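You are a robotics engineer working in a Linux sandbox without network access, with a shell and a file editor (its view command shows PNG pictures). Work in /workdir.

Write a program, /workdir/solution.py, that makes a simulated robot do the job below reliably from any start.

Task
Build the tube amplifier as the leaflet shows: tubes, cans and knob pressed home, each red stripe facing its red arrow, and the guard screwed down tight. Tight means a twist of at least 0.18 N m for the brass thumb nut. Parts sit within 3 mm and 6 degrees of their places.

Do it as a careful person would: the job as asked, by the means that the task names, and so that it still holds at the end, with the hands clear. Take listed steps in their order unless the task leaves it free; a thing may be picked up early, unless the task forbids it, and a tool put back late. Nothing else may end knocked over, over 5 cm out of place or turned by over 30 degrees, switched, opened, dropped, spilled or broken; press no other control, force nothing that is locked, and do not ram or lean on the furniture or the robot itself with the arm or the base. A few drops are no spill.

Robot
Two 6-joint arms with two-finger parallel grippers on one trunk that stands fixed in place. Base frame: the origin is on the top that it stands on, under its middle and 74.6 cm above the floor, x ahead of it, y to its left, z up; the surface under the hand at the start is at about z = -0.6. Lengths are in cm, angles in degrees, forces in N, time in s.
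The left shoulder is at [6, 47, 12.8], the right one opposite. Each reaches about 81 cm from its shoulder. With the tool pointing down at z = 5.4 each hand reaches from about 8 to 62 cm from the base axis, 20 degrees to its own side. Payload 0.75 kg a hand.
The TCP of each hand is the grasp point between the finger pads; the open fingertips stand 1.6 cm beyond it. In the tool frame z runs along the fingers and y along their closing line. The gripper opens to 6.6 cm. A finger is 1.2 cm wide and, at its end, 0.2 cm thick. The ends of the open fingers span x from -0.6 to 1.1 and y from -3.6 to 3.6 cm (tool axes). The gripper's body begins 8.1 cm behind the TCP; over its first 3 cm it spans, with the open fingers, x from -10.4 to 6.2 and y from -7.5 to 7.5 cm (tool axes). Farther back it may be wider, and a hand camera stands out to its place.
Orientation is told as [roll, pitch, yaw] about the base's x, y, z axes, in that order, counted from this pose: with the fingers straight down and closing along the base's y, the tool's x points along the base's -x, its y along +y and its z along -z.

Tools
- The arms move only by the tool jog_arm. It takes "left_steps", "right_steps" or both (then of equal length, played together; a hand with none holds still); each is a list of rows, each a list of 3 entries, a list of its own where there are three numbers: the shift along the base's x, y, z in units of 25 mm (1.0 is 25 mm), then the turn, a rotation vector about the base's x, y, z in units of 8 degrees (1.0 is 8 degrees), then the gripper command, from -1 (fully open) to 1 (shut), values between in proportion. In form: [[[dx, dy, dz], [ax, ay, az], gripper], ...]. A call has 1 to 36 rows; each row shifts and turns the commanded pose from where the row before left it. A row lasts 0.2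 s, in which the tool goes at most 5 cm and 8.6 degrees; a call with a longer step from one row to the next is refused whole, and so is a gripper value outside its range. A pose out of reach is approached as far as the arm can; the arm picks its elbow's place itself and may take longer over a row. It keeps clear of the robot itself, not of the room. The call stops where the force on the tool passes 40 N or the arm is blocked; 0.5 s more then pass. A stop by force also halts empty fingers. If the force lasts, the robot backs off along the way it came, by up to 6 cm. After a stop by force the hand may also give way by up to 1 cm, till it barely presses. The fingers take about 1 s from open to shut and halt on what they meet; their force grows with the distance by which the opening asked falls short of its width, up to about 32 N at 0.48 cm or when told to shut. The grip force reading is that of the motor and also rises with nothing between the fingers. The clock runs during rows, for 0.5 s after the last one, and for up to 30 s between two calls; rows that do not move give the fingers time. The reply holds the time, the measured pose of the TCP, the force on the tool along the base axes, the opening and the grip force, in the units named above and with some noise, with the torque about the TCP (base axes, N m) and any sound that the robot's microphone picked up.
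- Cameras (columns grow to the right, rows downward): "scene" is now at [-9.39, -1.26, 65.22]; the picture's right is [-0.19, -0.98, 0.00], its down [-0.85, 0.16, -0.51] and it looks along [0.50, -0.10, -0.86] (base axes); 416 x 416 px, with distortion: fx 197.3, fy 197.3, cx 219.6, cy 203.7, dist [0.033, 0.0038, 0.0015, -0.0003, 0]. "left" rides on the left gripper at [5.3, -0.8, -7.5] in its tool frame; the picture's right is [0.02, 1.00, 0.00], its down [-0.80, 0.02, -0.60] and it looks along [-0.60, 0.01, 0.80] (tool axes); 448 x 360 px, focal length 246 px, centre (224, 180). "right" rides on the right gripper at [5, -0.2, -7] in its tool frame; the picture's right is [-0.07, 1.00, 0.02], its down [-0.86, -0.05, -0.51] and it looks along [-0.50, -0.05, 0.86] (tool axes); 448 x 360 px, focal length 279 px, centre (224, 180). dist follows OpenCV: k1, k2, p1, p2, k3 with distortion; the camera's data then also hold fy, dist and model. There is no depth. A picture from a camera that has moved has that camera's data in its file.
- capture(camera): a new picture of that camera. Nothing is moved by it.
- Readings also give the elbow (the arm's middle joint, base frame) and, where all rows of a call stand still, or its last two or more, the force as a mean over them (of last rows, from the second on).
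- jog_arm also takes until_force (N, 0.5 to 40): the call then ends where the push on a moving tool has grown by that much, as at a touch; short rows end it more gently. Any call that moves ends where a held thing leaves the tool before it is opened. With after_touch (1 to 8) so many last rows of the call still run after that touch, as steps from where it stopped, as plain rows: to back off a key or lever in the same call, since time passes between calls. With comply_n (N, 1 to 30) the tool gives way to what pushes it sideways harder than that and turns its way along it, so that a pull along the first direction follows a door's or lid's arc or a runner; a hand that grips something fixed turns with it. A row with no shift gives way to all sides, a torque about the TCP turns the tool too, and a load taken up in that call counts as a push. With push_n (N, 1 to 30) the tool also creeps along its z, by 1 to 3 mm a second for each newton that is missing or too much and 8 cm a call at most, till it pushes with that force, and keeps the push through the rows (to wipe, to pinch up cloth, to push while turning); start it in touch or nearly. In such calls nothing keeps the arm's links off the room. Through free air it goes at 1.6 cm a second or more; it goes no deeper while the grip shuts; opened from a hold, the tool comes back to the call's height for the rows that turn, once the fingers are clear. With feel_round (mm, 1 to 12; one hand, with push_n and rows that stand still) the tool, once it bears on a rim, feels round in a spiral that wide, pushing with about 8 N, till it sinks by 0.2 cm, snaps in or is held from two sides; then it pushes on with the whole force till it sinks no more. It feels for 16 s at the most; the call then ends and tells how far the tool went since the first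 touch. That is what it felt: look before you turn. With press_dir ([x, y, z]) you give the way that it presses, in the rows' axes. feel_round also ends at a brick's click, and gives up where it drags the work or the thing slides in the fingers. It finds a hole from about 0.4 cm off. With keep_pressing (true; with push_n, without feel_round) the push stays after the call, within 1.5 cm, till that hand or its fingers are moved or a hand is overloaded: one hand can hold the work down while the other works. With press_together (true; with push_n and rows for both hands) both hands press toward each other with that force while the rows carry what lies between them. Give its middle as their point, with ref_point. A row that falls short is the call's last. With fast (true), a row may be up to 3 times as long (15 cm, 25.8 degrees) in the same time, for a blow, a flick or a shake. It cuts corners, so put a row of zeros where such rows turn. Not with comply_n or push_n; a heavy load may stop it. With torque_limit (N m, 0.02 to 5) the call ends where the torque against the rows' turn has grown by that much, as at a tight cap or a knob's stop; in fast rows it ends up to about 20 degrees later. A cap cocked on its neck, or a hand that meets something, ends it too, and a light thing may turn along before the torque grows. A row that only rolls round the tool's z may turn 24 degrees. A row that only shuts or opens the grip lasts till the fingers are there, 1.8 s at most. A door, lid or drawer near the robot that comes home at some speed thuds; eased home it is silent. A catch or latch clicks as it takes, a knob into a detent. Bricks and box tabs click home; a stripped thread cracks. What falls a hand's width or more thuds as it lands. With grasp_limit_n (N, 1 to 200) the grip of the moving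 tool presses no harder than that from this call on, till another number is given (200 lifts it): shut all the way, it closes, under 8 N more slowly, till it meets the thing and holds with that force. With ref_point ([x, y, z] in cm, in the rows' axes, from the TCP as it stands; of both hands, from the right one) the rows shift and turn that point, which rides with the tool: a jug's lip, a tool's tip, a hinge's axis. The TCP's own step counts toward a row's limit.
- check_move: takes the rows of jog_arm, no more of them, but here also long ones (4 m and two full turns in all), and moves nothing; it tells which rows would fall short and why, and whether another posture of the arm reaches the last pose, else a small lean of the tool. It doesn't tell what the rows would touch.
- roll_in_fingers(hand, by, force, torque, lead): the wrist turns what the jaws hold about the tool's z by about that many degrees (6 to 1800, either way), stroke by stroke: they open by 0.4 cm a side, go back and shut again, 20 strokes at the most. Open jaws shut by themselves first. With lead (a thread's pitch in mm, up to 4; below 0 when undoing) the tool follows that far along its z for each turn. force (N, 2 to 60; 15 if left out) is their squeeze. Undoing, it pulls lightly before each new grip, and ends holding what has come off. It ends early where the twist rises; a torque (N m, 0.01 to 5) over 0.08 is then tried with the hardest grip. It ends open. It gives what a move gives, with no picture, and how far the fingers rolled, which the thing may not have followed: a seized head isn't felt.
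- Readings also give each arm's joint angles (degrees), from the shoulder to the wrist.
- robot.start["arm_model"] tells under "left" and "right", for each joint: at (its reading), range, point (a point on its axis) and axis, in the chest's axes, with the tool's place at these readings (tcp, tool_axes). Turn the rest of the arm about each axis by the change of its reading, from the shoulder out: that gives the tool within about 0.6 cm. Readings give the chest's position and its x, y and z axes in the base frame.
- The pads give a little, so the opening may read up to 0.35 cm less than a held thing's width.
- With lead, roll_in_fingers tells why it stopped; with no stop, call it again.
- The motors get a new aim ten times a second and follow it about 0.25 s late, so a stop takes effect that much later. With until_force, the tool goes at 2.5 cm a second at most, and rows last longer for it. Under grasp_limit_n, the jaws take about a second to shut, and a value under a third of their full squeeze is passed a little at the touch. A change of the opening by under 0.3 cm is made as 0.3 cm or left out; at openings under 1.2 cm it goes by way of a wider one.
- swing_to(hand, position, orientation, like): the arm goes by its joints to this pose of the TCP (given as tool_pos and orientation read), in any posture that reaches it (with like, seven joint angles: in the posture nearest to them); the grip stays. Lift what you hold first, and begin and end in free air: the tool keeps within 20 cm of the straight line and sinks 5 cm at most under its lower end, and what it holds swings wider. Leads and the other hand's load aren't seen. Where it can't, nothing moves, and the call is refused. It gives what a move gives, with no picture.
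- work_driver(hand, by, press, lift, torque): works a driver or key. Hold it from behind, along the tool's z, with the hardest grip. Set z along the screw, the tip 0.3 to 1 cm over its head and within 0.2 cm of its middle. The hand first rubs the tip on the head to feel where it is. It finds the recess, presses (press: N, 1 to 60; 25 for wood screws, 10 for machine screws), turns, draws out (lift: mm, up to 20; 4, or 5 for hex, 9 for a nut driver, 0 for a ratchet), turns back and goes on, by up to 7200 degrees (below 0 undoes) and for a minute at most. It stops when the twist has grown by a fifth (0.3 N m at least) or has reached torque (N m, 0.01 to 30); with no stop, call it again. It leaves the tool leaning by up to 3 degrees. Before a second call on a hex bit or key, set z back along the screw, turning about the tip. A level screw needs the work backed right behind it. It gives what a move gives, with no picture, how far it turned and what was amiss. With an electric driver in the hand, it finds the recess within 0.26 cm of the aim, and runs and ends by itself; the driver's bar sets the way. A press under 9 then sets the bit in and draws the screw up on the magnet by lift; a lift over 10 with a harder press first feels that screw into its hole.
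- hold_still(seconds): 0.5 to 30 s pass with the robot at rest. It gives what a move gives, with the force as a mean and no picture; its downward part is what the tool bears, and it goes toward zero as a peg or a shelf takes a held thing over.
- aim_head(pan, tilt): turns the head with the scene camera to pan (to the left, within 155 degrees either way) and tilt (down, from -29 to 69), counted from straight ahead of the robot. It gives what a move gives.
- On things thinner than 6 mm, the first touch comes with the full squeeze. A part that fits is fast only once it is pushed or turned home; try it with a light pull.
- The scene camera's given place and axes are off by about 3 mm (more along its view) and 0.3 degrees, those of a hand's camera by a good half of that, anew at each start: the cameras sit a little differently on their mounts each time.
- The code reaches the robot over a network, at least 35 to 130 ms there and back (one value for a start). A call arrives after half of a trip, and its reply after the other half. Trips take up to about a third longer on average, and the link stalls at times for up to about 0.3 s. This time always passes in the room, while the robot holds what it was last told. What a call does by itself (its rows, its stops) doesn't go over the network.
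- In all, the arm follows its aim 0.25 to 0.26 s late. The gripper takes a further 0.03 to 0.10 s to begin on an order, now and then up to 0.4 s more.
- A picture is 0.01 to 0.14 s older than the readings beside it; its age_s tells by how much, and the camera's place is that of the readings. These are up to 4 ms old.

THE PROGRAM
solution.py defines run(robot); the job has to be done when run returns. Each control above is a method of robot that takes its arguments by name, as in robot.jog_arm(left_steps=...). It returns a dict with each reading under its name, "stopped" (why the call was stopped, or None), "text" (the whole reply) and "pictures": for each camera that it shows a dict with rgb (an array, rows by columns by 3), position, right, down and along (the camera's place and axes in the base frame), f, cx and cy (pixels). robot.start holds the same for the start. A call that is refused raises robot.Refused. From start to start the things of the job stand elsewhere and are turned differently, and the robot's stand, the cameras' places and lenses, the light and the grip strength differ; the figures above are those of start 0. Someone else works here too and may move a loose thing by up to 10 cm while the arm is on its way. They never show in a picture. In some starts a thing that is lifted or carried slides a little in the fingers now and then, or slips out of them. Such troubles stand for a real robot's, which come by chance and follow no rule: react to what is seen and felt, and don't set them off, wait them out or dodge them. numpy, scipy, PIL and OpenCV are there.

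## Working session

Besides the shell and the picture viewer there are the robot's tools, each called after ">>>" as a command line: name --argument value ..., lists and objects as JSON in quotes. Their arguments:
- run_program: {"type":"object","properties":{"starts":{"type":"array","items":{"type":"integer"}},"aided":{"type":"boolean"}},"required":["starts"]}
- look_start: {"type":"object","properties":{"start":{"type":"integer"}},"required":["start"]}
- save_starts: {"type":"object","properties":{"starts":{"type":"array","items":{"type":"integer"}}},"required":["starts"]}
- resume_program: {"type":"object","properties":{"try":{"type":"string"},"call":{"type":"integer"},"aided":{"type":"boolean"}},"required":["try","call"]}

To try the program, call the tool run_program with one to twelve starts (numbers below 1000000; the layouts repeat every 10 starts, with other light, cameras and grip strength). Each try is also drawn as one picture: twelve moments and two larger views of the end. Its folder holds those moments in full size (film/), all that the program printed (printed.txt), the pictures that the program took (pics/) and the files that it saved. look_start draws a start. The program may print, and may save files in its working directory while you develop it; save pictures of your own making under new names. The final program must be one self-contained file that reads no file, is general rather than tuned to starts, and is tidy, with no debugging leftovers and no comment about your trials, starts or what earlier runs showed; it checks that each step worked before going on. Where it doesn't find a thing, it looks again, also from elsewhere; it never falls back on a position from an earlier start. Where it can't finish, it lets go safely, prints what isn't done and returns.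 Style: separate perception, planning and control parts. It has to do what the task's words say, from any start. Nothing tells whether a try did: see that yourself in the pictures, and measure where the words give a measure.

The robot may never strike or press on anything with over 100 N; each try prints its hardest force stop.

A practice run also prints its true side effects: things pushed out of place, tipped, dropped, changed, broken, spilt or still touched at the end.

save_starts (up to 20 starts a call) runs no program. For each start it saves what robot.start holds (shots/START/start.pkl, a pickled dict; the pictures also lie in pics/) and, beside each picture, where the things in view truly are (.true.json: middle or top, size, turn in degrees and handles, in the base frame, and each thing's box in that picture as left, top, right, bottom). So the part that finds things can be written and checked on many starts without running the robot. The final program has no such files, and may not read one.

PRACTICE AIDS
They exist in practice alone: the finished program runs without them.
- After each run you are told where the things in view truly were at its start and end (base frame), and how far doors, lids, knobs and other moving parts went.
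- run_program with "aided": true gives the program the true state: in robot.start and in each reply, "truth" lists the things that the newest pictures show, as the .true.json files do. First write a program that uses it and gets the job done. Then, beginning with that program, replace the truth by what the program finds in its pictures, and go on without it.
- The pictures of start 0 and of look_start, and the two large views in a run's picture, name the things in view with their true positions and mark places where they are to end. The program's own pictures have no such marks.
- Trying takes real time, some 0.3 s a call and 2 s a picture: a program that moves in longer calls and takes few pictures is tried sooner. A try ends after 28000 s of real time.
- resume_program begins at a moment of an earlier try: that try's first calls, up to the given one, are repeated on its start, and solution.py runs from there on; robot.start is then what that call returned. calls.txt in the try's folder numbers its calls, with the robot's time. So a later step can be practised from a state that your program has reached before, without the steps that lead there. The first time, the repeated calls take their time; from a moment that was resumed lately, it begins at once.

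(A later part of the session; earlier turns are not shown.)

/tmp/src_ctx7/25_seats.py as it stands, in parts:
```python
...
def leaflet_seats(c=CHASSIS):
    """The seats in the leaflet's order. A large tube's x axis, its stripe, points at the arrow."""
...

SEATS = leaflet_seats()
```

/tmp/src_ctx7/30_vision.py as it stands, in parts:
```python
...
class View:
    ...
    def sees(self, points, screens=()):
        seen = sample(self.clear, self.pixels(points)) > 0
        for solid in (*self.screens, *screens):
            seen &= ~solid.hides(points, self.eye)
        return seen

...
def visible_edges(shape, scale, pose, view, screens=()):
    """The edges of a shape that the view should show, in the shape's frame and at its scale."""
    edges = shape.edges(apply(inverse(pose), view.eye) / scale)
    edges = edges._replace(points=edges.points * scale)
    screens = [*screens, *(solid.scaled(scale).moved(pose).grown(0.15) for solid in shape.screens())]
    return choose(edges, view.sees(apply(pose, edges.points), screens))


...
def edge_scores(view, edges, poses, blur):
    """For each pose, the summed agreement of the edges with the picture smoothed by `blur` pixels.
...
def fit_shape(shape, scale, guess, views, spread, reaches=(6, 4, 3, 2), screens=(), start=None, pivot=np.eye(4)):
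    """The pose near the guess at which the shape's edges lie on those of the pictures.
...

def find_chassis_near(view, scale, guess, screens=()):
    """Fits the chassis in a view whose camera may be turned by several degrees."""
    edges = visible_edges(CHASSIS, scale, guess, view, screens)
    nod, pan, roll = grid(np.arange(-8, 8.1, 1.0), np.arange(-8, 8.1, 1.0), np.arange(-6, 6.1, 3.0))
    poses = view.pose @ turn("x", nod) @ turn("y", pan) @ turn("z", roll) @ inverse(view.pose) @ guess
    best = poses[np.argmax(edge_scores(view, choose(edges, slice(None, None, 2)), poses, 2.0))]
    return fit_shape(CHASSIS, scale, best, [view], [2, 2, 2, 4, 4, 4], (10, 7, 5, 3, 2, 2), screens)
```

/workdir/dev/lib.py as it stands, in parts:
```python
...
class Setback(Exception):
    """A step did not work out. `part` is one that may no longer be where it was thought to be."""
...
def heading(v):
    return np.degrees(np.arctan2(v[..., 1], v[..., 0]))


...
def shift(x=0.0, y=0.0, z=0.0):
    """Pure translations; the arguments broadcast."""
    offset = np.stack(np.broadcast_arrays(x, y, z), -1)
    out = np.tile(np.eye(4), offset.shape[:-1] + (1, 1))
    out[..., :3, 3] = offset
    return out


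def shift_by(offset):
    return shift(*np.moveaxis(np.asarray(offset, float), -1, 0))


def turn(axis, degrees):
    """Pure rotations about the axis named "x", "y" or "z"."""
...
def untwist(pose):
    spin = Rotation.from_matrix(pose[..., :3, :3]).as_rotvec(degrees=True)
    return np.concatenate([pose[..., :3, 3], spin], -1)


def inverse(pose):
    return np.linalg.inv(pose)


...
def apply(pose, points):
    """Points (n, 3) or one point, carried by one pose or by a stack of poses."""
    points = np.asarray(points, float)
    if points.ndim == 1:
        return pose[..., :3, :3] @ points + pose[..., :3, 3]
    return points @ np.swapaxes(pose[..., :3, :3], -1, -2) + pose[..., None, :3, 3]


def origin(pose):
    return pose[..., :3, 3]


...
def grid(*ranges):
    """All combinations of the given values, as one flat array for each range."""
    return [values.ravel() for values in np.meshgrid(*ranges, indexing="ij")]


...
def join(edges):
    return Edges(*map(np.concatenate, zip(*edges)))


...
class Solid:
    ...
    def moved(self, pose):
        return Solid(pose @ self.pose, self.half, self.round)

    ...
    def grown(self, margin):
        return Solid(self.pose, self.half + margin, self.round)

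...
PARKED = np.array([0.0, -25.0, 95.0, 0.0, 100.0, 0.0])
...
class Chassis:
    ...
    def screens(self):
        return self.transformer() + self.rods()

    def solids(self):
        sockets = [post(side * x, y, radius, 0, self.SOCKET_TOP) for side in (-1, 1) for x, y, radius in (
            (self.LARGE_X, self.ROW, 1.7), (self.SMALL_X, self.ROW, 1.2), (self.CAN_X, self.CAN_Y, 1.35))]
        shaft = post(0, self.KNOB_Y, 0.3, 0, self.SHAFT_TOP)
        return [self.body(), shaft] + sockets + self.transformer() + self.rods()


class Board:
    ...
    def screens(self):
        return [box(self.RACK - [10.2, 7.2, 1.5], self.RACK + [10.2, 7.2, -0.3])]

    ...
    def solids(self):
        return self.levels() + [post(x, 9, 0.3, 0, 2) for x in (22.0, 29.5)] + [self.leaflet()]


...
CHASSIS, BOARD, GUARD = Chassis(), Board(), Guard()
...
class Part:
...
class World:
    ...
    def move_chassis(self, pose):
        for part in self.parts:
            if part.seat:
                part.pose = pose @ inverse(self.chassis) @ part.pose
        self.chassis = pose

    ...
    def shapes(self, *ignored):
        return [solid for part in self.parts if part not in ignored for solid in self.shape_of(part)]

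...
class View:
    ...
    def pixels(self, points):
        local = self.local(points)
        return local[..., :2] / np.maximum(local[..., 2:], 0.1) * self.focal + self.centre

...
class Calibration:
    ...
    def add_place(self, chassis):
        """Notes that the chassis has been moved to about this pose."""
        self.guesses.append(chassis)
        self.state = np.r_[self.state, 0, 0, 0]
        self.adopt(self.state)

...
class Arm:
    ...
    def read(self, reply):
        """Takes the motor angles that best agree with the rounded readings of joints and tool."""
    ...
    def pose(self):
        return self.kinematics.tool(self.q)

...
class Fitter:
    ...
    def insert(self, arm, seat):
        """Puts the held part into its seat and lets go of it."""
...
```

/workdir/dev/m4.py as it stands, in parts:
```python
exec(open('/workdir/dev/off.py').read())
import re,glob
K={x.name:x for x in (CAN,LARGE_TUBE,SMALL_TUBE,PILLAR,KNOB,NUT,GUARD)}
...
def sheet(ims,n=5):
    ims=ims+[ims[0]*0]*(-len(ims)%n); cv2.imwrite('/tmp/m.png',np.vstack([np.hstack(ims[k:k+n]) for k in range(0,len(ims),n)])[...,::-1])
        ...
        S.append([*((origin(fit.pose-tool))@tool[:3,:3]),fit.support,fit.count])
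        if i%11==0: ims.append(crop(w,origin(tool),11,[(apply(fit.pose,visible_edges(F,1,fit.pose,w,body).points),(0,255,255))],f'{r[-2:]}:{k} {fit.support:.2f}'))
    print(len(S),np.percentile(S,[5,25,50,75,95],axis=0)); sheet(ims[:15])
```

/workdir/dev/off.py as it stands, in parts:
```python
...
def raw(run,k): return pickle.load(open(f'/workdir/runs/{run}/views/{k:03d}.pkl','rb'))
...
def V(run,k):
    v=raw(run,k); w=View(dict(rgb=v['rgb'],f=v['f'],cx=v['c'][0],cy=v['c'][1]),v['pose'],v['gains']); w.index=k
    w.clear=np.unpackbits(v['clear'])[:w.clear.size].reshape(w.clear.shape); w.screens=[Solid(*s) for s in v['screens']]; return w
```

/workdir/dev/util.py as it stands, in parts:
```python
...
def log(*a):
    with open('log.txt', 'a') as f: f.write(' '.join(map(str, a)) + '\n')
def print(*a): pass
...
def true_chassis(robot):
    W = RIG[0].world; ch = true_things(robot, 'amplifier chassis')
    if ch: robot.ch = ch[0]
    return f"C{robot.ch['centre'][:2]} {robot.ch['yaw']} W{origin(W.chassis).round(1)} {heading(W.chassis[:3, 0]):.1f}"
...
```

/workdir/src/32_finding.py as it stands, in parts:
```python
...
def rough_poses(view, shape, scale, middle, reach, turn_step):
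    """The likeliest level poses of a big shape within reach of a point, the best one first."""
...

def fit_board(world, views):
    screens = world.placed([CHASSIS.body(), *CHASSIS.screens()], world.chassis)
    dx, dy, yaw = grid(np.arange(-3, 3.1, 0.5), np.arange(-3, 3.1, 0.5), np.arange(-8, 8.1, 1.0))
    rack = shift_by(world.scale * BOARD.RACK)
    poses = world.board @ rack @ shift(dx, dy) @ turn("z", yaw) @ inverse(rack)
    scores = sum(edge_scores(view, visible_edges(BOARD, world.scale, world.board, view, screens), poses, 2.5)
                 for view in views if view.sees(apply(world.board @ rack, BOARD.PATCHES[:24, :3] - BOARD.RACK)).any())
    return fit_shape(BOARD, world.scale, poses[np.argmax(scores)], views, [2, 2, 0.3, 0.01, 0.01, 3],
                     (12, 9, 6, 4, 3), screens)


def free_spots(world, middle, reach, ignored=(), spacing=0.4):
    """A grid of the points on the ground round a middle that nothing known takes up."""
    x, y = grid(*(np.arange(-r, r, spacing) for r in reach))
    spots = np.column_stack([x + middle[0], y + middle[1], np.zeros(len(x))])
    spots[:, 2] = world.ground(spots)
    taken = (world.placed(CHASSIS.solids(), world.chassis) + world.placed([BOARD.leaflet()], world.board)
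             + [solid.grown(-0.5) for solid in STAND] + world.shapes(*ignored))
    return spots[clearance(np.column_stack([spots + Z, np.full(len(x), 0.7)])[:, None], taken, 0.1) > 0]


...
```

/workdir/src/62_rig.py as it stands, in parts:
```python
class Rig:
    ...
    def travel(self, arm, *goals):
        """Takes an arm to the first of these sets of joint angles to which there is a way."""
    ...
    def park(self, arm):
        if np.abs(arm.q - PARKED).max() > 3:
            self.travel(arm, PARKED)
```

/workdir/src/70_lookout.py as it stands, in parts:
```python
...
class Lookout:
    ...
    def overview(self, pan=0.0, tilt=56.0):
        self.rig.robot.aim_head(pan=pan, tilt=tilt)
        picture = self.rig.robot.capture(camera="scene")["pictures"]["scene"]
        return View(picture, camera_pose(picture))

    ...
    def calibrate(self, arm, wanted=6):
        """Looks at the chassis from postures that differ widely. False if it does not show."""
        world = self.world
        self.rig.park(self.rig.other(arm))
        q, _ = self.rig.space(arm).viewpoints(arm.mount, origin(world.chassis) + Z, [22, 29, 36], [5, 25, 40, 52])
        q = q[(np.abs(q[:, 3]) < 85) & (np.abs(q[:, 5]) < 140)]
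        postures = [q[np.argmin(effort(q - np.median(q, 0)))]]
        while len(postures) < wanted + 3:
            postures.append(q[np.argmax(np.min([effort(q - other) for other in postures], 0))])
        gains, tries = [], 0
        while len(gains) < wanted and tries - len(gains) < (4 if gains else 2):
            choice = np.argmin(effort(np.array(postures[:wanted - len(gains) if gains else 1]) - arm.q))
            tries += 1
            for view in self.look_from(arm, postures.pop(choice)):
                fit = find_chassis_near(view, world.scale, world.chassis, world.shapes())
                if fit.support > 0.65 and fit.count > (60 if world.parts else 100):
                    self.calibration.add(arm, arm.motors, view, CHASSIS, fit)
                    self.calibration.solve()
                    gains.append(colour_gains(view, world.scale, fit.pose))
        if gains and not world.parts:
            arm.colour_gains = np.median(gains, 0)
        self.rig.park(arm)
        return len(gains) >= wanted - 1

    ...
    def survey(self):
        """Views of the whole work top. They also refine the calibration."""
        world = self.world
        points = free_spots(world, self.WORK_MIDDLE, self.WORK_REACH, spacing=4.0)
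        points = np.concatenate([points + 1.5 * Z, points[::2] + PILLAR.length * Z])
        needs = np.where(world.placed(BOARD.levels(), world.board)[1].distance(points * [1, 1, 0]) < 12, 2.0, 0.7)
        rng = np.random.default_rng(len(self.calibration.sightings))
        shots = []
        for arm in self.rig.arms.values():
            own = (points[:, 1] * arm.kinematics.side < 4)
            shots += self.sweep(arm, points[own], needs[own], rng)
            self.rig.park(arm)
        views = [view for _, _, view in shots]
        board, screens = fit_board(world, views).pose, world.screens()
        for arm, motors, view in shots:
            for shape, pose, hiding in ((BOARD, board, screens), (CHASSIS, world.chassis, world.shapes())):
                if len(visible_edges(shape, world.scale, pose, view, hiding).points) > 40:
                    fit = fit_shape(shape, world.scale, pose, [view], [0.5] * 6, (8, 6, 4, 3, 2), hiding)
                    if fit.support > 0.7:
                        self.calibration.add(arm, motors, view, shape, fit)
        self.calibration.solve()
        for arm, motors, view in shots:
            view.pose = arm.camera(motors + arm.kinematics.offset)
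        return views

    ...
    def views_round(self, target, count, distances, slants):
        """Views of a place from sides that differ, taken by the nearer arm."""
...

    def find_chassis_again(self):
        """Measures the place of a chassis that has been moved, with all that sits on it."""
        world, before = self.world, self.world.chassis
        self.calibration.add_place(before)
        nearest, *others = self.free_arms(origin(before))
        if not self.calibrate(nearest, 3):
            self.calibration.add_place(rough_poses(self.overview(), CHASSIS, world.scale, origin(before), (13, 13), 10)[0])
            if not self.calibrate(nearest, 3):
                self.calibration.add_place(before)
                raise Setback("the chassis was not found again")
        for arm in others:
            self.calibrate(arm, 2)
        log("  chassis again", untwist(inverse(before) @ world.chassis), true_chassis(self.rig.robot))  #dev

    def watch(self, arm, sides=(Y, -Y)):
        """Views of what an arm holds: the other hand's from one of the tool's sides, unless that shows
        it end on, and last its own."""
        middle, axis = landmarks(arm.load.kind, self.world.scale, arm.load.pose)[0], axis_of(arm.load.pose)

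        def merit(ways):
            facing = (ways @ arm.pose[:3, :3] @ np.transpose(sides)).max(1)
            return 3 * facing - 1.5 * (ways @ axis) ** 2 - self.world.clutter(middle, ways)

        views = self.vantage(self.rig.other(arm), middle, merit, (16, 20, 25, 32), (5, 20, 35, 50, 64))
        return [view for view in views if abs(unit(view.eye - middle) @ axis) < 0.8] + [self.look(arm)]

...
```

View /tmp/m.png

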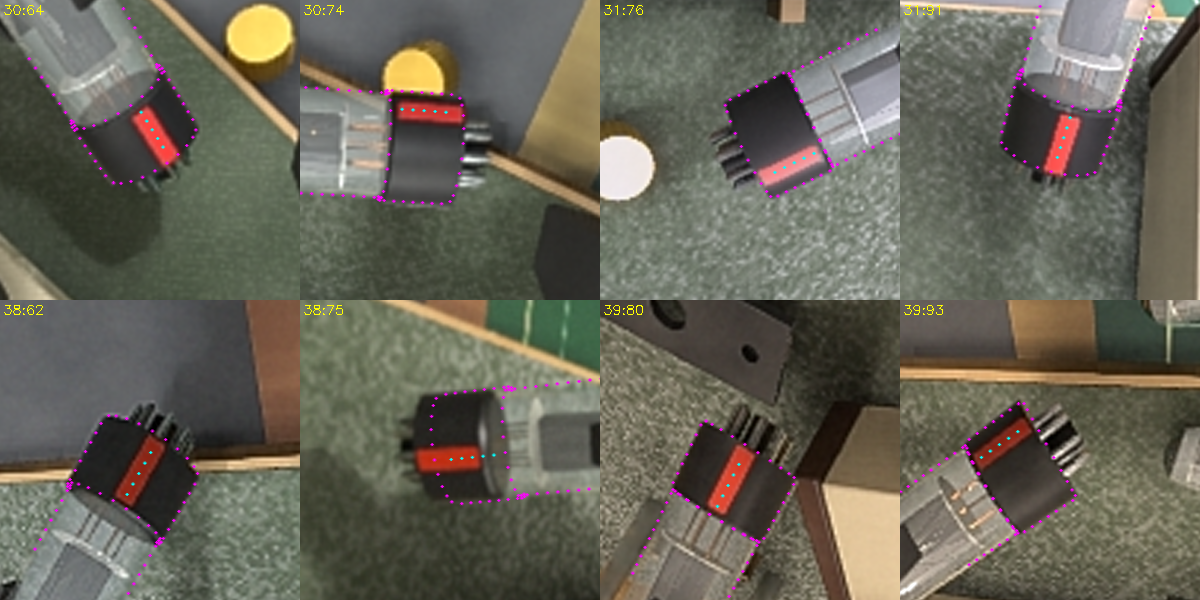

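```bash
cd /workdir && sed -n 30,125p src/24_kit.py; sed -n 210,270p src/24_kit.py; for s in 30 39; do grep -n -E "screwed|SETBACK|chassis|confirm" runs/027_start$s/log.txt | tail -12 | cut -c1-200; ls runs/027_start$s/views | tail -1; done
```

```text
                      (255, 255, 250))


class Chassis:
    """The origin is the middle of the top plate; x runs from V1 to V4, y from knob to transformer."""

    HEIGHT = 5.03
    ROW = -0.5
    SOCKET_TOP, SOCKET_SEAT = 0.93, 0.85
    ROD_X, ROD_TOP, ROD_RADIUS = 10.8, 12.0, 0.3
    LARGE_X, SMALL_X = 2.8, 7.2
    CAN_X, CAN_Y = 8.5, 5.2
    KNOB_Y, KNOB_SEAT, SHAFT_TOP = -6.0, 0.3, 1.4
    GREY_SPOTS = patch(np.linspace(-3, 3, 7), [4.5, 5.2, 6.0], 6.3, ())
    PATCHES = np.concatenate([
        patch(np.linspace(-10.5, 10.5, 8), [-7.5, -4.5], 0, (215, 205, 170)),
        patch([-10.6, -6.0, 6.0, 10.6], [2.2, 7.6], 0, (215, 205, 170)),
        patch([-2.7, -0.9, 0.9, 2.7], [3.5, 5.2, 6.9], 5.5, (70, 70, 70)),
        patch([-CAN_X, CAN_X], [CAN_Y], 0.7, (70, 70, 70)),
        patch([-12.5, 12.5], np.linspace(-7.5, 7.5, 5), 0, (85, 60, 45)),
        patch(np.linspace(-10, 10, 6), [-12, 12], -2.5, FELT_RGB)])

    def edges(self, eye):
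        edges = []
        for side in (-1, 1):
            edges.append(line_edge([side * 11.47, -8, -0.1], [side * 11.47, 8, -0.1], side * X, -BRIGHT, 24))
            rim = line_edge([-11, side * 8.49, -0.12], [11, side * 8.49, -0.12], side * Y, -BRIGHT, 32)
            edges.append(choose(rim, facing(rim, eye) < -0.02))
            for x, outer, inner in ((self.LARGE_X, 1.69, 0.99), (self.SMALL_X, 1.19, 0.69)):
                edges.append(circle_edge([side * x, self.ROW, self.SOCKET_TOP], outer, [0, 0, -1, 0], 20))
                edges.append(hole_edges([side * x, self.ROW, 0.86], inner, 0.09, BRIGHT, 20, eye))
            for height, sense in ((0.9, -1), (0.0, 1)):
                ring = circle_edge([side * self.CAN_X, self.CAN_Y, height], 1.33, BRIGHT, 28)
                edges.append(choose(ring, sense * facing(ring, eye) > 0))
            x, green = side * self.LARGE_X, [0, 1, 0, 0]
            edges += [line_edge([x + lean * 0.06, -2.36, 0], [x + lean * 0.28, -2.96, 0], [lean, 0.4, 0], green, 3)
                      for lean in (-1, 1)]
            edges.append(line_edge([x - 0.2, -3.1, 0], [x + 0.2, -3.1, 0], -Y, green, 3))
        return join(edges)

    def body(self):
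        return box([-12.9, -8.7, -self.HEIGHT], [12.9, 8.7, 0])

    def transformer(self):
        return [box([-3.7, 2.7, 0], [3.7, 7.7, 5.9]), box([-4.1, 4.0, 0], [4.1, 6.4, 6.4])]

    def rods(self):
        return [post(side * self.ROD_X, self.ROW, self.ROD_RADIUS, 0, self.ROD_TOP) for side in (-1, 1)]

    def screens(self):
        return self.transformer() + self.rods()

    def solids(self):
        sockets = [post(side * x, y, radius, 0, self.SOCKET_TOP) for side in (-1, 1) for x, y, radius in (
            (self.LARGE_X, self.ROW, 1.7), (self.SMALL_X, self.ROW, 1.2), (self.CAN_X, self.CAN_Y, 1.35))]
        shaft = post(0, self.KNOB_Y, 0.3, 0, self.SHAFT_TOP)
        return [self.body(), shaft] + sockets + self.transformer() + self.rods()


class Board:
    """The origin is the middle of the felt; x runs from the rack to the guard's sleepers."""

    THICKNESS = 1.0
    RACK = np.array([-28.0, -6.5, 1.5])
    # x and y from the rack's middle, radius
    HOLES = ((-7, 4.5, 1.0), (0, 4.5, 1.0), (7, 4.5, 0.75), (-7, -4.5, 0.7), (0, -4.5, 0.7), (7, -4.5, 0.75))
    PATCHES = np.concatenate([
        patch(RACK[0] + np.linspace(-9.5, 9.5, 6), RACK[1] + np.array([-6.5, -2, 2, 6.5]), RACK[2], (225, 195, 130)),
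        patch(RACK[0] + np.linspace(-9.5, 9.5, 6), [4, 12], 0, FELT_RGB),
        patch([-15.5], [-14, -10, -6, -2], 0, FELT_RGB),
        patch([20, 26, 32, 39], [-5, 5, 14.5], 0, FELT_RGB),
        patch([-10, -4, 2, 8], [-14.5], 0, FELT_RGB)])

    def edges(self, eye):
        rack = outline(10.52, 7.52, self.RACK, -BRIGHT, 0.7)
        holes = [circle_edge(self.RACK + [x, y, 0], radius, BRIGHT, 16) for x, y, radius in self.HOLES]
        return join([choose(rack, facing(rack, eye) < 0), outline(40.6, 16.1, np.zeros(3), BRIGHT, 1.5), *holes])

    def screens(self):
        return [box(self.RACK - [10.2, 7.2, 1.5], self.RACK + [10.2, 7.2, -0.3])]

    def levels(self):
        """Table, felt, rack and sleepers: what things may lie on."""
        return [box([-150, -150, -20], [150, 150, -self.THICKNESS]), box([-41, -16.5, -1], [41, 16.5, 0]),
                box(self.RACK - [10.5, 7.5, 1.5], self.RACK + [10.5, 7.5, 0]),
                *(box([x - 0.5, -14.1, 0], [x + 0.5, -8.1, 1.4]) for x in (21.0, 31.0))]

    def leaflet(self):
        return box([-80, 0, -2], [80, 30, 31]).moved(shift(y=19) @ turn("x", -20))

    def solids(self):
        return self.levels() + [post(x, 9, 0.3, 0, 2) for x in (22.0, 29.5)] + [self.leaflet()]


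class Spindle:
    """A part that is round about its z axis, with the origin in the face on which it is seated.
        return [(chance, poses) for chance, poses in zip(self.rests, ways) if chance]


class Guard:
    """The bar over the tubes. The origin is the middle of its lower face; x runs along it."""

    name, plainness, doubt = "guard", 0.7, 0.4
    pins = wires = keyed = squat = slender = None
    HALF_LENGTH, HALF_WIDTH, THICKNESS = 12.2, 2.0, 0.5
    HOLES = [(side * x, radius) for side in (-1, 1)
             for x, radius in ((Chassis.LARGE_X, 0.78), (Chassis.SMALL_X, 0.78), (Chassis.ROD_X, 0.37))]

    def symmetries(self):
        turns = turn("z", [0, 180])
        return np.concatenate([turns, shift(z=self.THICKNESS) @ turn("x", 180) @ turns])

    def leads(self):
        return np.outer([-1, 1], Chassis.ROD_X * X)

    def balls(self):
        return patch(np.linspace(-11.4, 11.4, 16), [-1.2, 1.2], self.THICKNESS / 2, [1.0])

    def edges(self, eye):
        top, bottom = (outline(self.HALF_LENGTH, self.HALF_WIDTH, z * Z, ANY_COLOUR, 0.5) for z in (self.THICKNESS, 0))
        holes = [circle_edge([x, 0, self.THICKNESS], radius, ANY_COLOUR, 12) for x, radius in self.HOLES]
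        return join([choose(top, facing(top, eye) < 0.05), choose(bottom, facing(bottom, eye) >= 0.05), *holes])

    def skin(self, eye):
        xs = [x for x, _ in self.HOLES]
        return [(GREY_PAINT, patch(xs, [-1.4, 1.4], self.THICKNESS, ()), 1.0),
                (BAKELITE, patch([x for x, radius in self.HOLES if radius > 0.5], [0], self.THICKNESS, ()), 0.8)]

    def screens(self):
        return []

    def solids(self):
        return [box([-self.HALF_LENGTH, -self.HALF_WIDTH, 0], [self.HALF_LENGTH, self.HALF_WIDTH, self.THICKNESS])]

    def attitudes(self):
        return [(1.0, shift(z=1.0) @ turn("z", np.arange(0, 360, 5)) @ shift(Chassis.LARGE_X))]


Pins = namedtuple("Pins", "length radius")
Bore = namedtuple("Bore", "depth radius")
STRIPE = np.array([[1.64, 0, z] for z in (0.5, 0.8, 1.1, 1.4, 1.7)])     # along the rib on a large tube's base

CHASSIS, BOARD, GUARD = Chassis(), Board(), Guard()
CAN = Spindle("can", [(0, 0, None), (0, 1.25, BLUE_PAINT), (4.8, 1.25, BLUE_PAINT), (4.9, 1.1, BLUE_PAINT),
                      (4.9, 0, STEEL)], 0.55, (1, 0.9, 0.6), pins=Pins(0.8, 0.65))
LARGE_TUBE = Spindle("large tube", [(0, 0, None), (0, 1.55, None), (2.0, 1.55, BAKELITE), (2.0, 1.47, GLASS),
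                                    (6.9, 1.47, GLASS), (7.5, 1.08, GLASS), (7.8, 0.55, GETTER), (7.9, 0, GETTER)],
                     0.3, (1, 0.8, 0), pins=Pins(0.8, 0.9), wires=2.6, keyed=True)
SMALL_TUBE = Spindle("small tube", [(0, 0, None), (0, 1.07, None), (0.3, 1.05, PORCELAIN), (4.4, 1.03, GLASS),
                                    (4.95, 0.78, GLASS), (5.33, 0.4, GETTER), (5.5, 0, GETTER)],
                     0.42, (1, 0.7, 0), pins=Pins(0.8, 0.62), wires=0.85)
KNOB = Spindle("knob", [(0, 0, None), (0, 1.5, BAKELITE), (1.65, 1.5, BAKELITE), (1.8, 1.38, None), (1.8, 1.05, None),
                        (1.8, 0, STEEL)], 0.65, (0.6, 1, 0.6), bore=Bore(1.2, 0.35))
PILLAR = Spindle("pillar", [(0, 0, None), (0, 0.4, BAKELITE), (0, 0.72, STEEL), (10.4, 0.72, CHROME), (10.4, 0.4, STEEL),
                            (10.4, 0, BAKELITE)], 0.6, (0.7, 1, 0), bore=Bore(10.4, 0.38))
NUT = Spindle("thumb nut", [(0, 0, None), (0, 0.35, BAKELITE), (0, 1.3, GLOSSY_BRASS), (1.6, 1.3, BRASS),
                            (1.6, 0, GLOSSY_BRASS)], 0.6, (0.7, 1, 0.8), bore=Bore(1.2, 0.35))
425:SETBACK 1650 168 the chassis was not found again ['check_chassis', 'find_chassis_again']
426:    chassis [-0.03 -0.07  0.    0.   -0.   -0.02] 0.09 47 C[39.9, -11.8] 106.0 W[ 40.8 -12.1   5.4] 101.6
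427:SETBACK 1683 168 the chassis was not found again ['check_chassis', 'find_chassis_again']
428:    chassis [ 0.14  0.11 -0.01 -0.   -0.   -0.08] 0.17 52 C[39.9, -11.8] 106.0 W[ 40.8 -12.1   5.4] 101.6
429:SETBACK 1716 168 the chassis was not found again ['check_chassis', 'find_chassis_again']
430:    chassis [ 0.15  0.02  0.01 -0.   -0.    0.  ] 0.26 42 C[39.9, -11.8] 106.0 W[ 40.8 -12.1   5.4] 101.6
431:SETBACK 1738 168 the chassis was not found again ['check_chassis', 'find_chassis_again']
432:    chassis [ 0.09  0.06 -0.    0.    0.    0.02] 0.17 47 C[39.9, -11.8] 106.0 W[ 40.8 -12.1   5.4] 101.6
433:  chassis again [ 0.71  1.03 -0.02  0.    0.    4.41] C[39.9, -11.8] 106.0 W[ 39.7 -11.7   5.4] 106.0
434:  confirm 0.59 [-0.08 -0.08 -0.3 ] 3
446:  screwed True T[-0.  -0.1 -0. ] t0 y-175
447:  confirm 0.65 [0.01 0.02 0.06] 1
257.pkl
446:    chassis [-0.04  0.03 -0.02 -0.02  0.01  0.03] 0.88 50 C[38.7, -2.9] -89.0 W[39.  -3.3  5.4] -89.4
491:  screwed True T[-0.4  0.  -0. ] t0 y-138
492:  confirm 0.97 [-0.02  0.   -0.03] 4
493:SETBACK 2019 187 the thumb nut by V4 is not in its seat ['secure', 'screw_down', 'rests_well']
494:    chassis [ 0.15  0.09  0.   -0.01 -0.   -0.08] 0.32 84 C[38.1, -3.3] -92.0 W[39.  -3.3  5.4] -89.4
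495:SETBACK 2042 187 the chassis was not found again ['check_chassis', 'find_chassis_again']
496:    chassis [ 0.18 -0.15 -0.03  0.01 -0.01  0.03] 0.26 77 C[38.1, -3.3] -92.0 W[39.  -3.3  5.4] -89.4
497:SETBACK 2065 187 the chassis was not found again ['check_chassis', 'find_chassis_again']
498:    chassis [ 0.13 -0.01 -0.02  0.   -0.01 -0.01] 0.22 72 C[38.1, -3.3] -92.0 W[39.  -3.3  5.4] -89.4
499:SETBACK 2088 187 the chassis was not found again ['check_chassis', 'find_chassis_again']
500:    chassis [ 0.18 -0.16 -0.03  0.   -0.01 -0.01] 0.28 75 C[38.1, -3.3] -92.0 W[39.  -3.3  5.4] -89.4
501:SETBACK 2111 187 the chassis was not found again ['check_chassis', 'find_chassis_again']
291.pkl
```

```bash
cd /workdir && python3 - <<'E'
import sys
sys.path.insert(0,'/workdir/dev'); from ed import *
cut('src/32_finding.py','def fit_board','def free_spots','''def fit_level(shape, scale, guess, views, screens, middle=np.zeros(3)):
    """Fits a big, level shape that may be some cm off from the guess, and turned a little about a middle."""
    dx, dy, yaw = grid(np.arange(-3, 3.1, 0.5), np.arange(-3, 3.1, 0.5), np.arange(-8, 8.1, 1.0))
    poses = guess @ shift_by(scale * middle) @ shift(dx, dy) @ turn("z", yaw) @ shift_by(-scale * middle)
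    scores = sum(edge_scores(view, visible_edges(shape, scale, guess, view, screens), poses, 2.5)
                 for view in views if view.sees(apply(guess, scale * shape.PATCHES[:24, :3])).any())
    return fit_shape(shape, scale, poses[np.argmax(scores)], views, [2, 2, 0.3, 0.01, 0.01, 3], (12, 9, 6, 4, 3), screens)


''')
sub('src/70_lookout.py','''        board, screens = fit_board(world, views).pose, world.screens()
''','''        screens = world.screens()
        board = fit_level(BOARD, world.scale, world.board, views, screens, BOARD.RACK).pose
''')
cut('src/70_lookout.py','    def find_chassis_again','    def watch(self','''    def find_chassis_again(self):
        """Measures the place of a chassis that has been moved, with all that sits on it. If it is not
        near its last place, the head's camera looks for it first."""
        world, before = self.world, self.world.chassis
        for far in (False, True):
            if far:
                self.rig.park_both()
                world.move_chassis(rough_poses(self.overview(), CHASSIS, world.scale, origin(before), (13, 13), 10)[0])
            views = self.views_round(origin(world.chassis) + Z, 3, (27, 33), (5, 20, 32))
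            fit = views and fit_level(CHASSIS, world.scale, world.chassis, views, world.shapes())
            log("  chassis again", fit and (untwist(inverse(before) @ fit.pose), round(fit.support, 2), fit.count), true_chassis(self.rig.robot))  #dev
            if fit and fit.support > 0.5:
                self.calibration.add_place(fit.pose)
                return
        world.move_chassis(before)
        raise Setback("the chassis was not found again")

''')
sub('src/70_lookout.py','''                fit = find_chassis_near(view, world.scale, world.chassis, world.shapes())
                if fit.support > 0.65 and fit.count > (60 if world.parts else 100):''','''                fit = find_chassis_near(view, world.scale, world.chassis)
                if fit.support > 0.65 and fit.count > 100:''','''        if gains and not world.parts:
''','''        if gains:
''')
sub('src/30_vision.py','def find_chassis_near(view, scale, guess, screens=()):','def find_chassis_near(view, scale, guess):','''    edges = visible_edges(CHASSIS, scale, guess, view, screens)
    nod''','''    edges = visible_edges(CHASSIS, scale, guess, view)
    nod''','(10, 7, 5, 3, 2, 2), screens)','(10, 7, 5, 3, 2, 2))')
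sub('src/62_rig.py','''            self.travel(arm, PARKED)''','''            self.travel(arm, PARKED)

    def park_both(self):
        for arm in self.arms.values():
            self.park(arm)''')
E
./build.sh dev/util.py dev/e13.py
cat > dev/m9.py <<'E'
exec(open('/workdir/dev/m4.py').read())
ims=[]
for r,ks in (('027_start39',range(240,290,7)),('027_start30',range(195,235,7))):
  for k in ks:
    v=raw(r,k); W=World(v['scale'],v['chassis'],v['board'],[Part(K[p[0]],p[1]) for p in v['parts']])
    views=[V(r,k+j) for j in range(3)]; t=time.time()
    fit=fit_level(CHASSIS,W.scale,W.chassis,views,W.shapes())
    singles=[fit_shape(CHASSIS,W.scale,fit.pose,[w],[0.2, 0.2, 0.08, 0.15, 0.15, 0.3], (10, 7, 5, 3, 2),W.shapes()) for w in views]
    print(r,k,v['tag'],origin(W.chassis).round(1),round(heading(W.chassis[:3,0]),1),'->',origin(fit.pose).round(2),round(heading(fit.pose[:3,0]),1),round(fit.support,2),fit.count,[(round(s.support,2),s.count) for s in singles],round(time.time()-t,1))
E
python3 dev/m9.py | sed 's/np.float64//g'
```

```text
027_start39 240 thumb nut by V4 [37.8 -3.3  5.4] -90.0 -> [38.99 -3.31  5.39] -89.6 0.69 189 [((0.71), 41), ((0.66), 110), ((0.67), 39)] 0.4
027_start39 247 thumb nut by V4 [38.9 -3.3  5.4] -89.4 -> [41.17 -4.67  5.67] -84.0 0.26 183 [((0.32), 110), ((0.25), 32), ((0.19), 43)] 0.4
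027_start39 254 thumb nut by V4 [39.  -3.3  5.4] -89.4 -> [39.03 -3.29  5.33] -89.4 0.35 136 [((0.04), 67), ((0.0), 14), ((0.75), 61)] 0.3
027_start39 261 thumb nut by V4 [39.  -3.3  5.4] -89.4 -> [39.95 -6.34  5.48] -89.9 0.12 311 [((0.17), 107), ((0.13), 100), ((0.12), 99)] 0.3
027_start39 268 thumb nut by V4 [39.  -3.3  5.4] -89.4 -> [38.4  -3.74  5.43] -92.9 0.88 89 [((0.67), 12), ((0.86), 7), ((0.91), 70)] 0.3
027_start39 275 thumb nut by V4 [37.  -3.3  5.4] -93.3 -> [38.37 -3.78  5.44] -93.1 0.5 202 [((0.5), 48), ((0.56), 116), ((0.42), 38)] 0.4
027_start39 282 thumb nut by V4 [39.  -3.3  5.4] -89.4 -> [39.44 -3.64  5.38] -91.6 0.34 221 [((0.35), 55), ((0.43), 63), ((0.4), 111)] 0.4
027_start39 289 thumb nut by V4 [39.  -3.3  5.4] -89.4 -> [38.37 -3.74  5.36] -92.9 0.7 383 [((0.67), 149), ((0.67), 85), ((0.76), 147)] 0.5
027_start30 195 thumb nut by V4 [ 40.8 -12.1   5.3] 101.6 -> [ 39.25 -12.01   5.41] 105.7 0.43 65 [((0.5), 20), ((0.43), 23), ((0.42), 24)] 0.3
027_start30 202 thumb nut by V4 [ 40.8 -12.1   5.3] 101.6 -> [ 38.89 -12.     5.32] 105.7 0.36 69 [((0.42), 26), ((0.5), 22), ((0.43), 23)] 0.3
027_start30 209 thumb nut by V4 [ 40.8 -12.1   5.3] 101.6 -> [ 39.67 -11.69   5.32] 106.5 0.4 250 [((0.44), 105), ((0.32), 99), ((0.61), 46)] 0.4
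027_start30 216 thumb nut by V4 [ 39.5 -11.7   5.4] 106.4 -> [ 39.72 -11.66   5.28] 106.0 0.69 134 [((0.79), 58), ((0.72), 36), ((0.61), 41)] 0.3
027_start30 223 thumb nut by V4 [ 39.3 -11.7   5.4] 107.4 -> [ 39.73 -11.68   5.37] 106.4 0.64 177 [((0.6), 68), ((0.82), 57), ((0.56), 52)] 0.3
027_start30 230 thumb nut by V4 [ 39.5 -11.7   5.4] 106.8 -> [ 40.33 -11.71   5.37] 109.8 0.26 164 [((0.22), 9), ((0.23), 60), ((0.24), 82)] 0.3
```

```bash
cd /workdir && cat > dev/m10.py <<'E'
exec(open('/workdir/dev/m4.py').read())
ims=[]
for r,ks,P in (('027_start39',[261,262,263,282,283,284],shift(38.38,-3.75,5.4)@turn('z',-92.9)),('027_start30',[195,196,197,209,210,211],shift(39.72,-11.67,5.35)@turn('z',106.1))):
  for k in ks:
    v=raw(r,k); W=World(v['scale'],v['chassis'],v['board'],[Part(K[p[0]],p[1],p[2]) for p in v['parts']]); W.move_chassis(P)
    w=V(r,k); im=w.rgb.copy()
    for q in w.pixels(apply(P,visible_edges(CHASSIS,W.scale,P,w,W.shapes()).points)): cv2.circle(im,tuple(q.round().astype(int).tolist()),1,(255,0,255),-1)
    cv2.putText(im,f'{r[-2:]}:{k}',(3,14),0,.5,(255,255,0),1); ims.append(im)
sheet(ims,4)
E
python3 dev/m10.py
```

```text
(no output)
```

View /tmp/m.png

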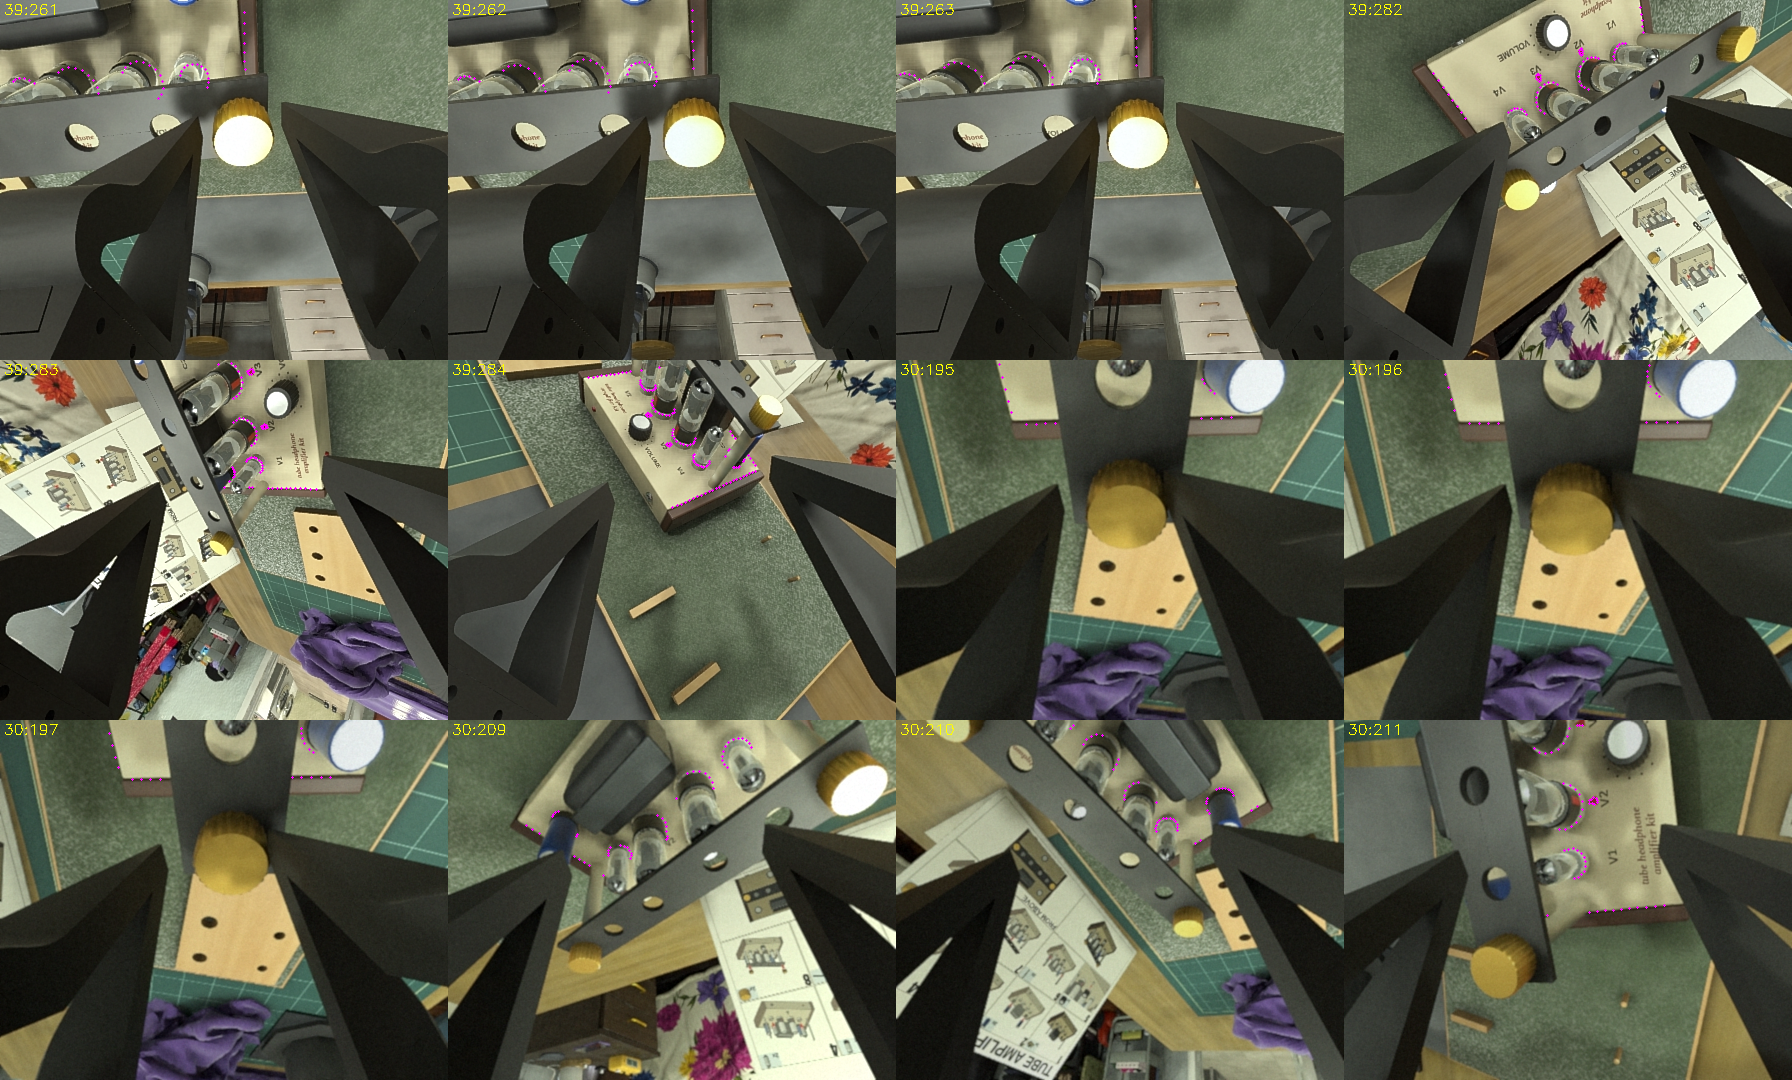

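```bash
cd /workdir && python3 - <<'E'
import sys
sys.path.insert(0,'/workdir/dev'); from ed import *
sub('src/25_seats.py','''SEATS = leaflet_seats()''','''SEATS = leaflet_seats()


class FittedChassis(Chassis):
    """The chassis with parts in these seats. They hide much of it, but the guard adds edges of its own."""

    def __init__(self, seats):
        self.seats = seats

    def edges(self, eye):
        edges = [super().edges(eye)]
        for place in (origin(seat.pose) for seat in self.seats if seat.kind is GUARD):
            guard = GUARD.edges(eye - place)
            edges.append(guard._replace(points=guard.points + place))
        return join(edges)

    def screens(self):
        return super().screens() + [solid.moved(seat.pose).grown(-0.2) for seat in self.seats for solid in seat.kind.solids()]''')
sub('src/70_lookout.py','''        for far in (False, True):''','''        shape = FittedChassis([part.seat for part in world.parts if part.seat])
        for far in (False, True):''','fit_level(CHASSIS, world.scale, world.chassis, views, world.shapes())','fit_level(shape, world.scale, world.chassis, views)')
sub('src/32_finding.py','def fit_level(shape, scale, guess, views, screens, middle','def fit_level(shape, scale, guess, views, screens=(), middle')
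E
./build.sh dev/util.py dev/e13.py
cat > dev/m9.py <<'E'
exec(open('/workdir/dev/m4.py').read())
rng=np.random.default_rng(0)
for r,ks,P in (('027_start39',range(269,290,2),shift(38.38,-3.75,5.4)@turn('z',-92.9)),('027_start30',range(208,232,2),shift(39.72,-11.67,5.35)@turn('z',106.1))):
  for k in ks:
    v=raw(r,k); views=[V(r,k+j) for j in range(3)]; out=[]
    for _ in range(4):
        g=P@shift(*rng.uniform(-2,2,2))@turn('z',rng.uniform(-6,6))
        fit=fit_level(FittedChassis(SEATS),v['scale'],g,views)
        out.append(f"{untwist(inverse(P)@fit.pose)[[0,1,5]].round(1)} {fit.support:.2f}")
    print(r[-2:],k,fit.count,*out)
E
python3 dev/m9.py
```

```text
39 269 336 [-0.  -0.  -0.1] 0.75 [-0.  -0.  -0.1] 0.75 [-0.  -0.  -0.1] 0.75 [-0.  -0.  -0.1] 0.74
39 271 501 [-0. -0.  0.] 0.83 [-0. -0.  0.] 0.83 [-0. -0.  0.] 0.83 [-0. -0.  0.] 0.82
39 273 553 [-0.  -0.  -0.1] 0.84 [-0.  -0.  -0.1] 0.83 [-0.  -0.  -0.1] 0.83 [-0.  -0.  -0.1] 0.84
39 275 530 [-0.   0.  -0.2] 0.84 [-0.   0.  -0.2] 0.83 [-0.   0.  -0.2] 0.84 [-0.   0.  -0.2] 0.83
39 277 576 [-0.   0.  -0.1] 0.83 [-0.   0.  -0.1] 0.82 [-0.   0.  -0.1] 0.83 [-0.   0.  -0.1] 0.83
39 279 522 [-0.  0. -0.] 0.82 [-0.  0. -0.] 0.82 [-0.  0. -0.] 0.82 [-0.  0. -0.] 0.82
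39 281 571 [-0.   0.  -0.1] 0.85 [-0.   0.  -0.1] 0.85 [-0.   0.  -0.1] 0.85 [-0.   0.  -0.1] 0.85
39 283 554 [-0.  -0.  -0.1] 0.86 [-0.  -0.  -0.1] 0.86 [-0.  -0.  -0.1] 0.86 [-0.  -0.  -0.1] 0.86
39 285 542 [-0.   0.  -0.2] 0.86 [-0.   0.  -0.2] 0.87 [-0.   0.  -0.2] 0.86 [-0.   0.  -0.2] 0.86
39 287 583 [-0.   0.  -0.1] 0.85 [-0.   0.  -0.1] 0.83 [-0.   0.  -0.1] 0.84 [-0.   0.  -0.1] 0.84
39 289 522 [-0. -0.  0.] 0.81 [-0. -0.  0.] 0.81 [-0. -0.  0.] 0.80 [-0.  0.  0.] 0.81
30 208 571 [ 0.   0.  -0.3] 0.73 [ 0.   0.  -0.3] 0.73 [ 0.   0.  -0.3] 0.73 [ 0.   0.  -0.3] 0.74
30 210 491 [ 0.1  0.1 -0.3] 0.67 [ 0.1  0.1 -0.3] 0.68 [ 0.1  0.1 -0.3] 0.68 [ 0.1  0.1 -0.3] 0.68
30 212 522 [ 0.1  0.  -0.1] 0.74 [ 0.1  0.  -0.1] 0.75 [ 0.1  0.  -0.1] 0.75 [ 0.1  0.  -0.1] 0.75
30 214 455 [ 0.1  0.1 -0.3] 0.66 [ 0.1  0.1 -0.3] 0.65 [ 0.1  0.1 -0.3] 0.65 [ 0.1  0.1 -0.3] 0.65
30 216 468 [ 0.1  0.1 -0.2] 0.65 [ 0.1  0.1 -0.2] 0.65 [ 0.1  0.1 -0.2] 0.64 [ 0.1  0.1 -0.2] 0.65
30 218 491 [ 0.   0.1 -0.3] 0.65 [ 0.   0.1 -0.3] 0.65 [ 0.   0.1 -0.3] 0.64 [ 0.   0.1 -0.3] 0.64
30 220 525 [ 0.1  0.  -0. ] 0.75 [ 0.1  0.  -0. ] 0.75 [ 0.1  0.  -0.1] 0.74 [ 0.1  0.  -0. ] 0.74
30 222 457 [ 0.1  0.1 -0.2] 0.61 [ 0.1  0.1 -0.3] 0.61 [ 0.1  0.1 -0.2] 0.61 [ 0.1  0.1 -0.3] 0.62
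30 224 501 [ 0.   0.1 -0.2] 0.62 [ 0.   0.1 -0.2] 0.61 [ 0.   0.1 -0.2] 0.61 [ 0.   0.1 -0.2] 0.61
30 226 491 [ 0.   0.1 -0.3] 0.67 [ 0.   0.1 -0.3] 0.67 [ 0.   0.1 -0.3] 0.67 [ 0.   0.1 -0.3] 0.67
30 228 521 [ 0.1  0.  -0.1] 0.69 [ 0.1  0.  -0.1] 0.68 [ 0.1  0.  -0.1] 0.68 [ 0.1  0.  -0.1] 0.69
30 230 458 [ 0.1  0.1 -0.3] 0.63 [ 0.1  0.1 -0.3] 0.63 [ 0.1  0.1 -0.3] 0.62 [ 0.1  0.1 -0.3] 0.62
```

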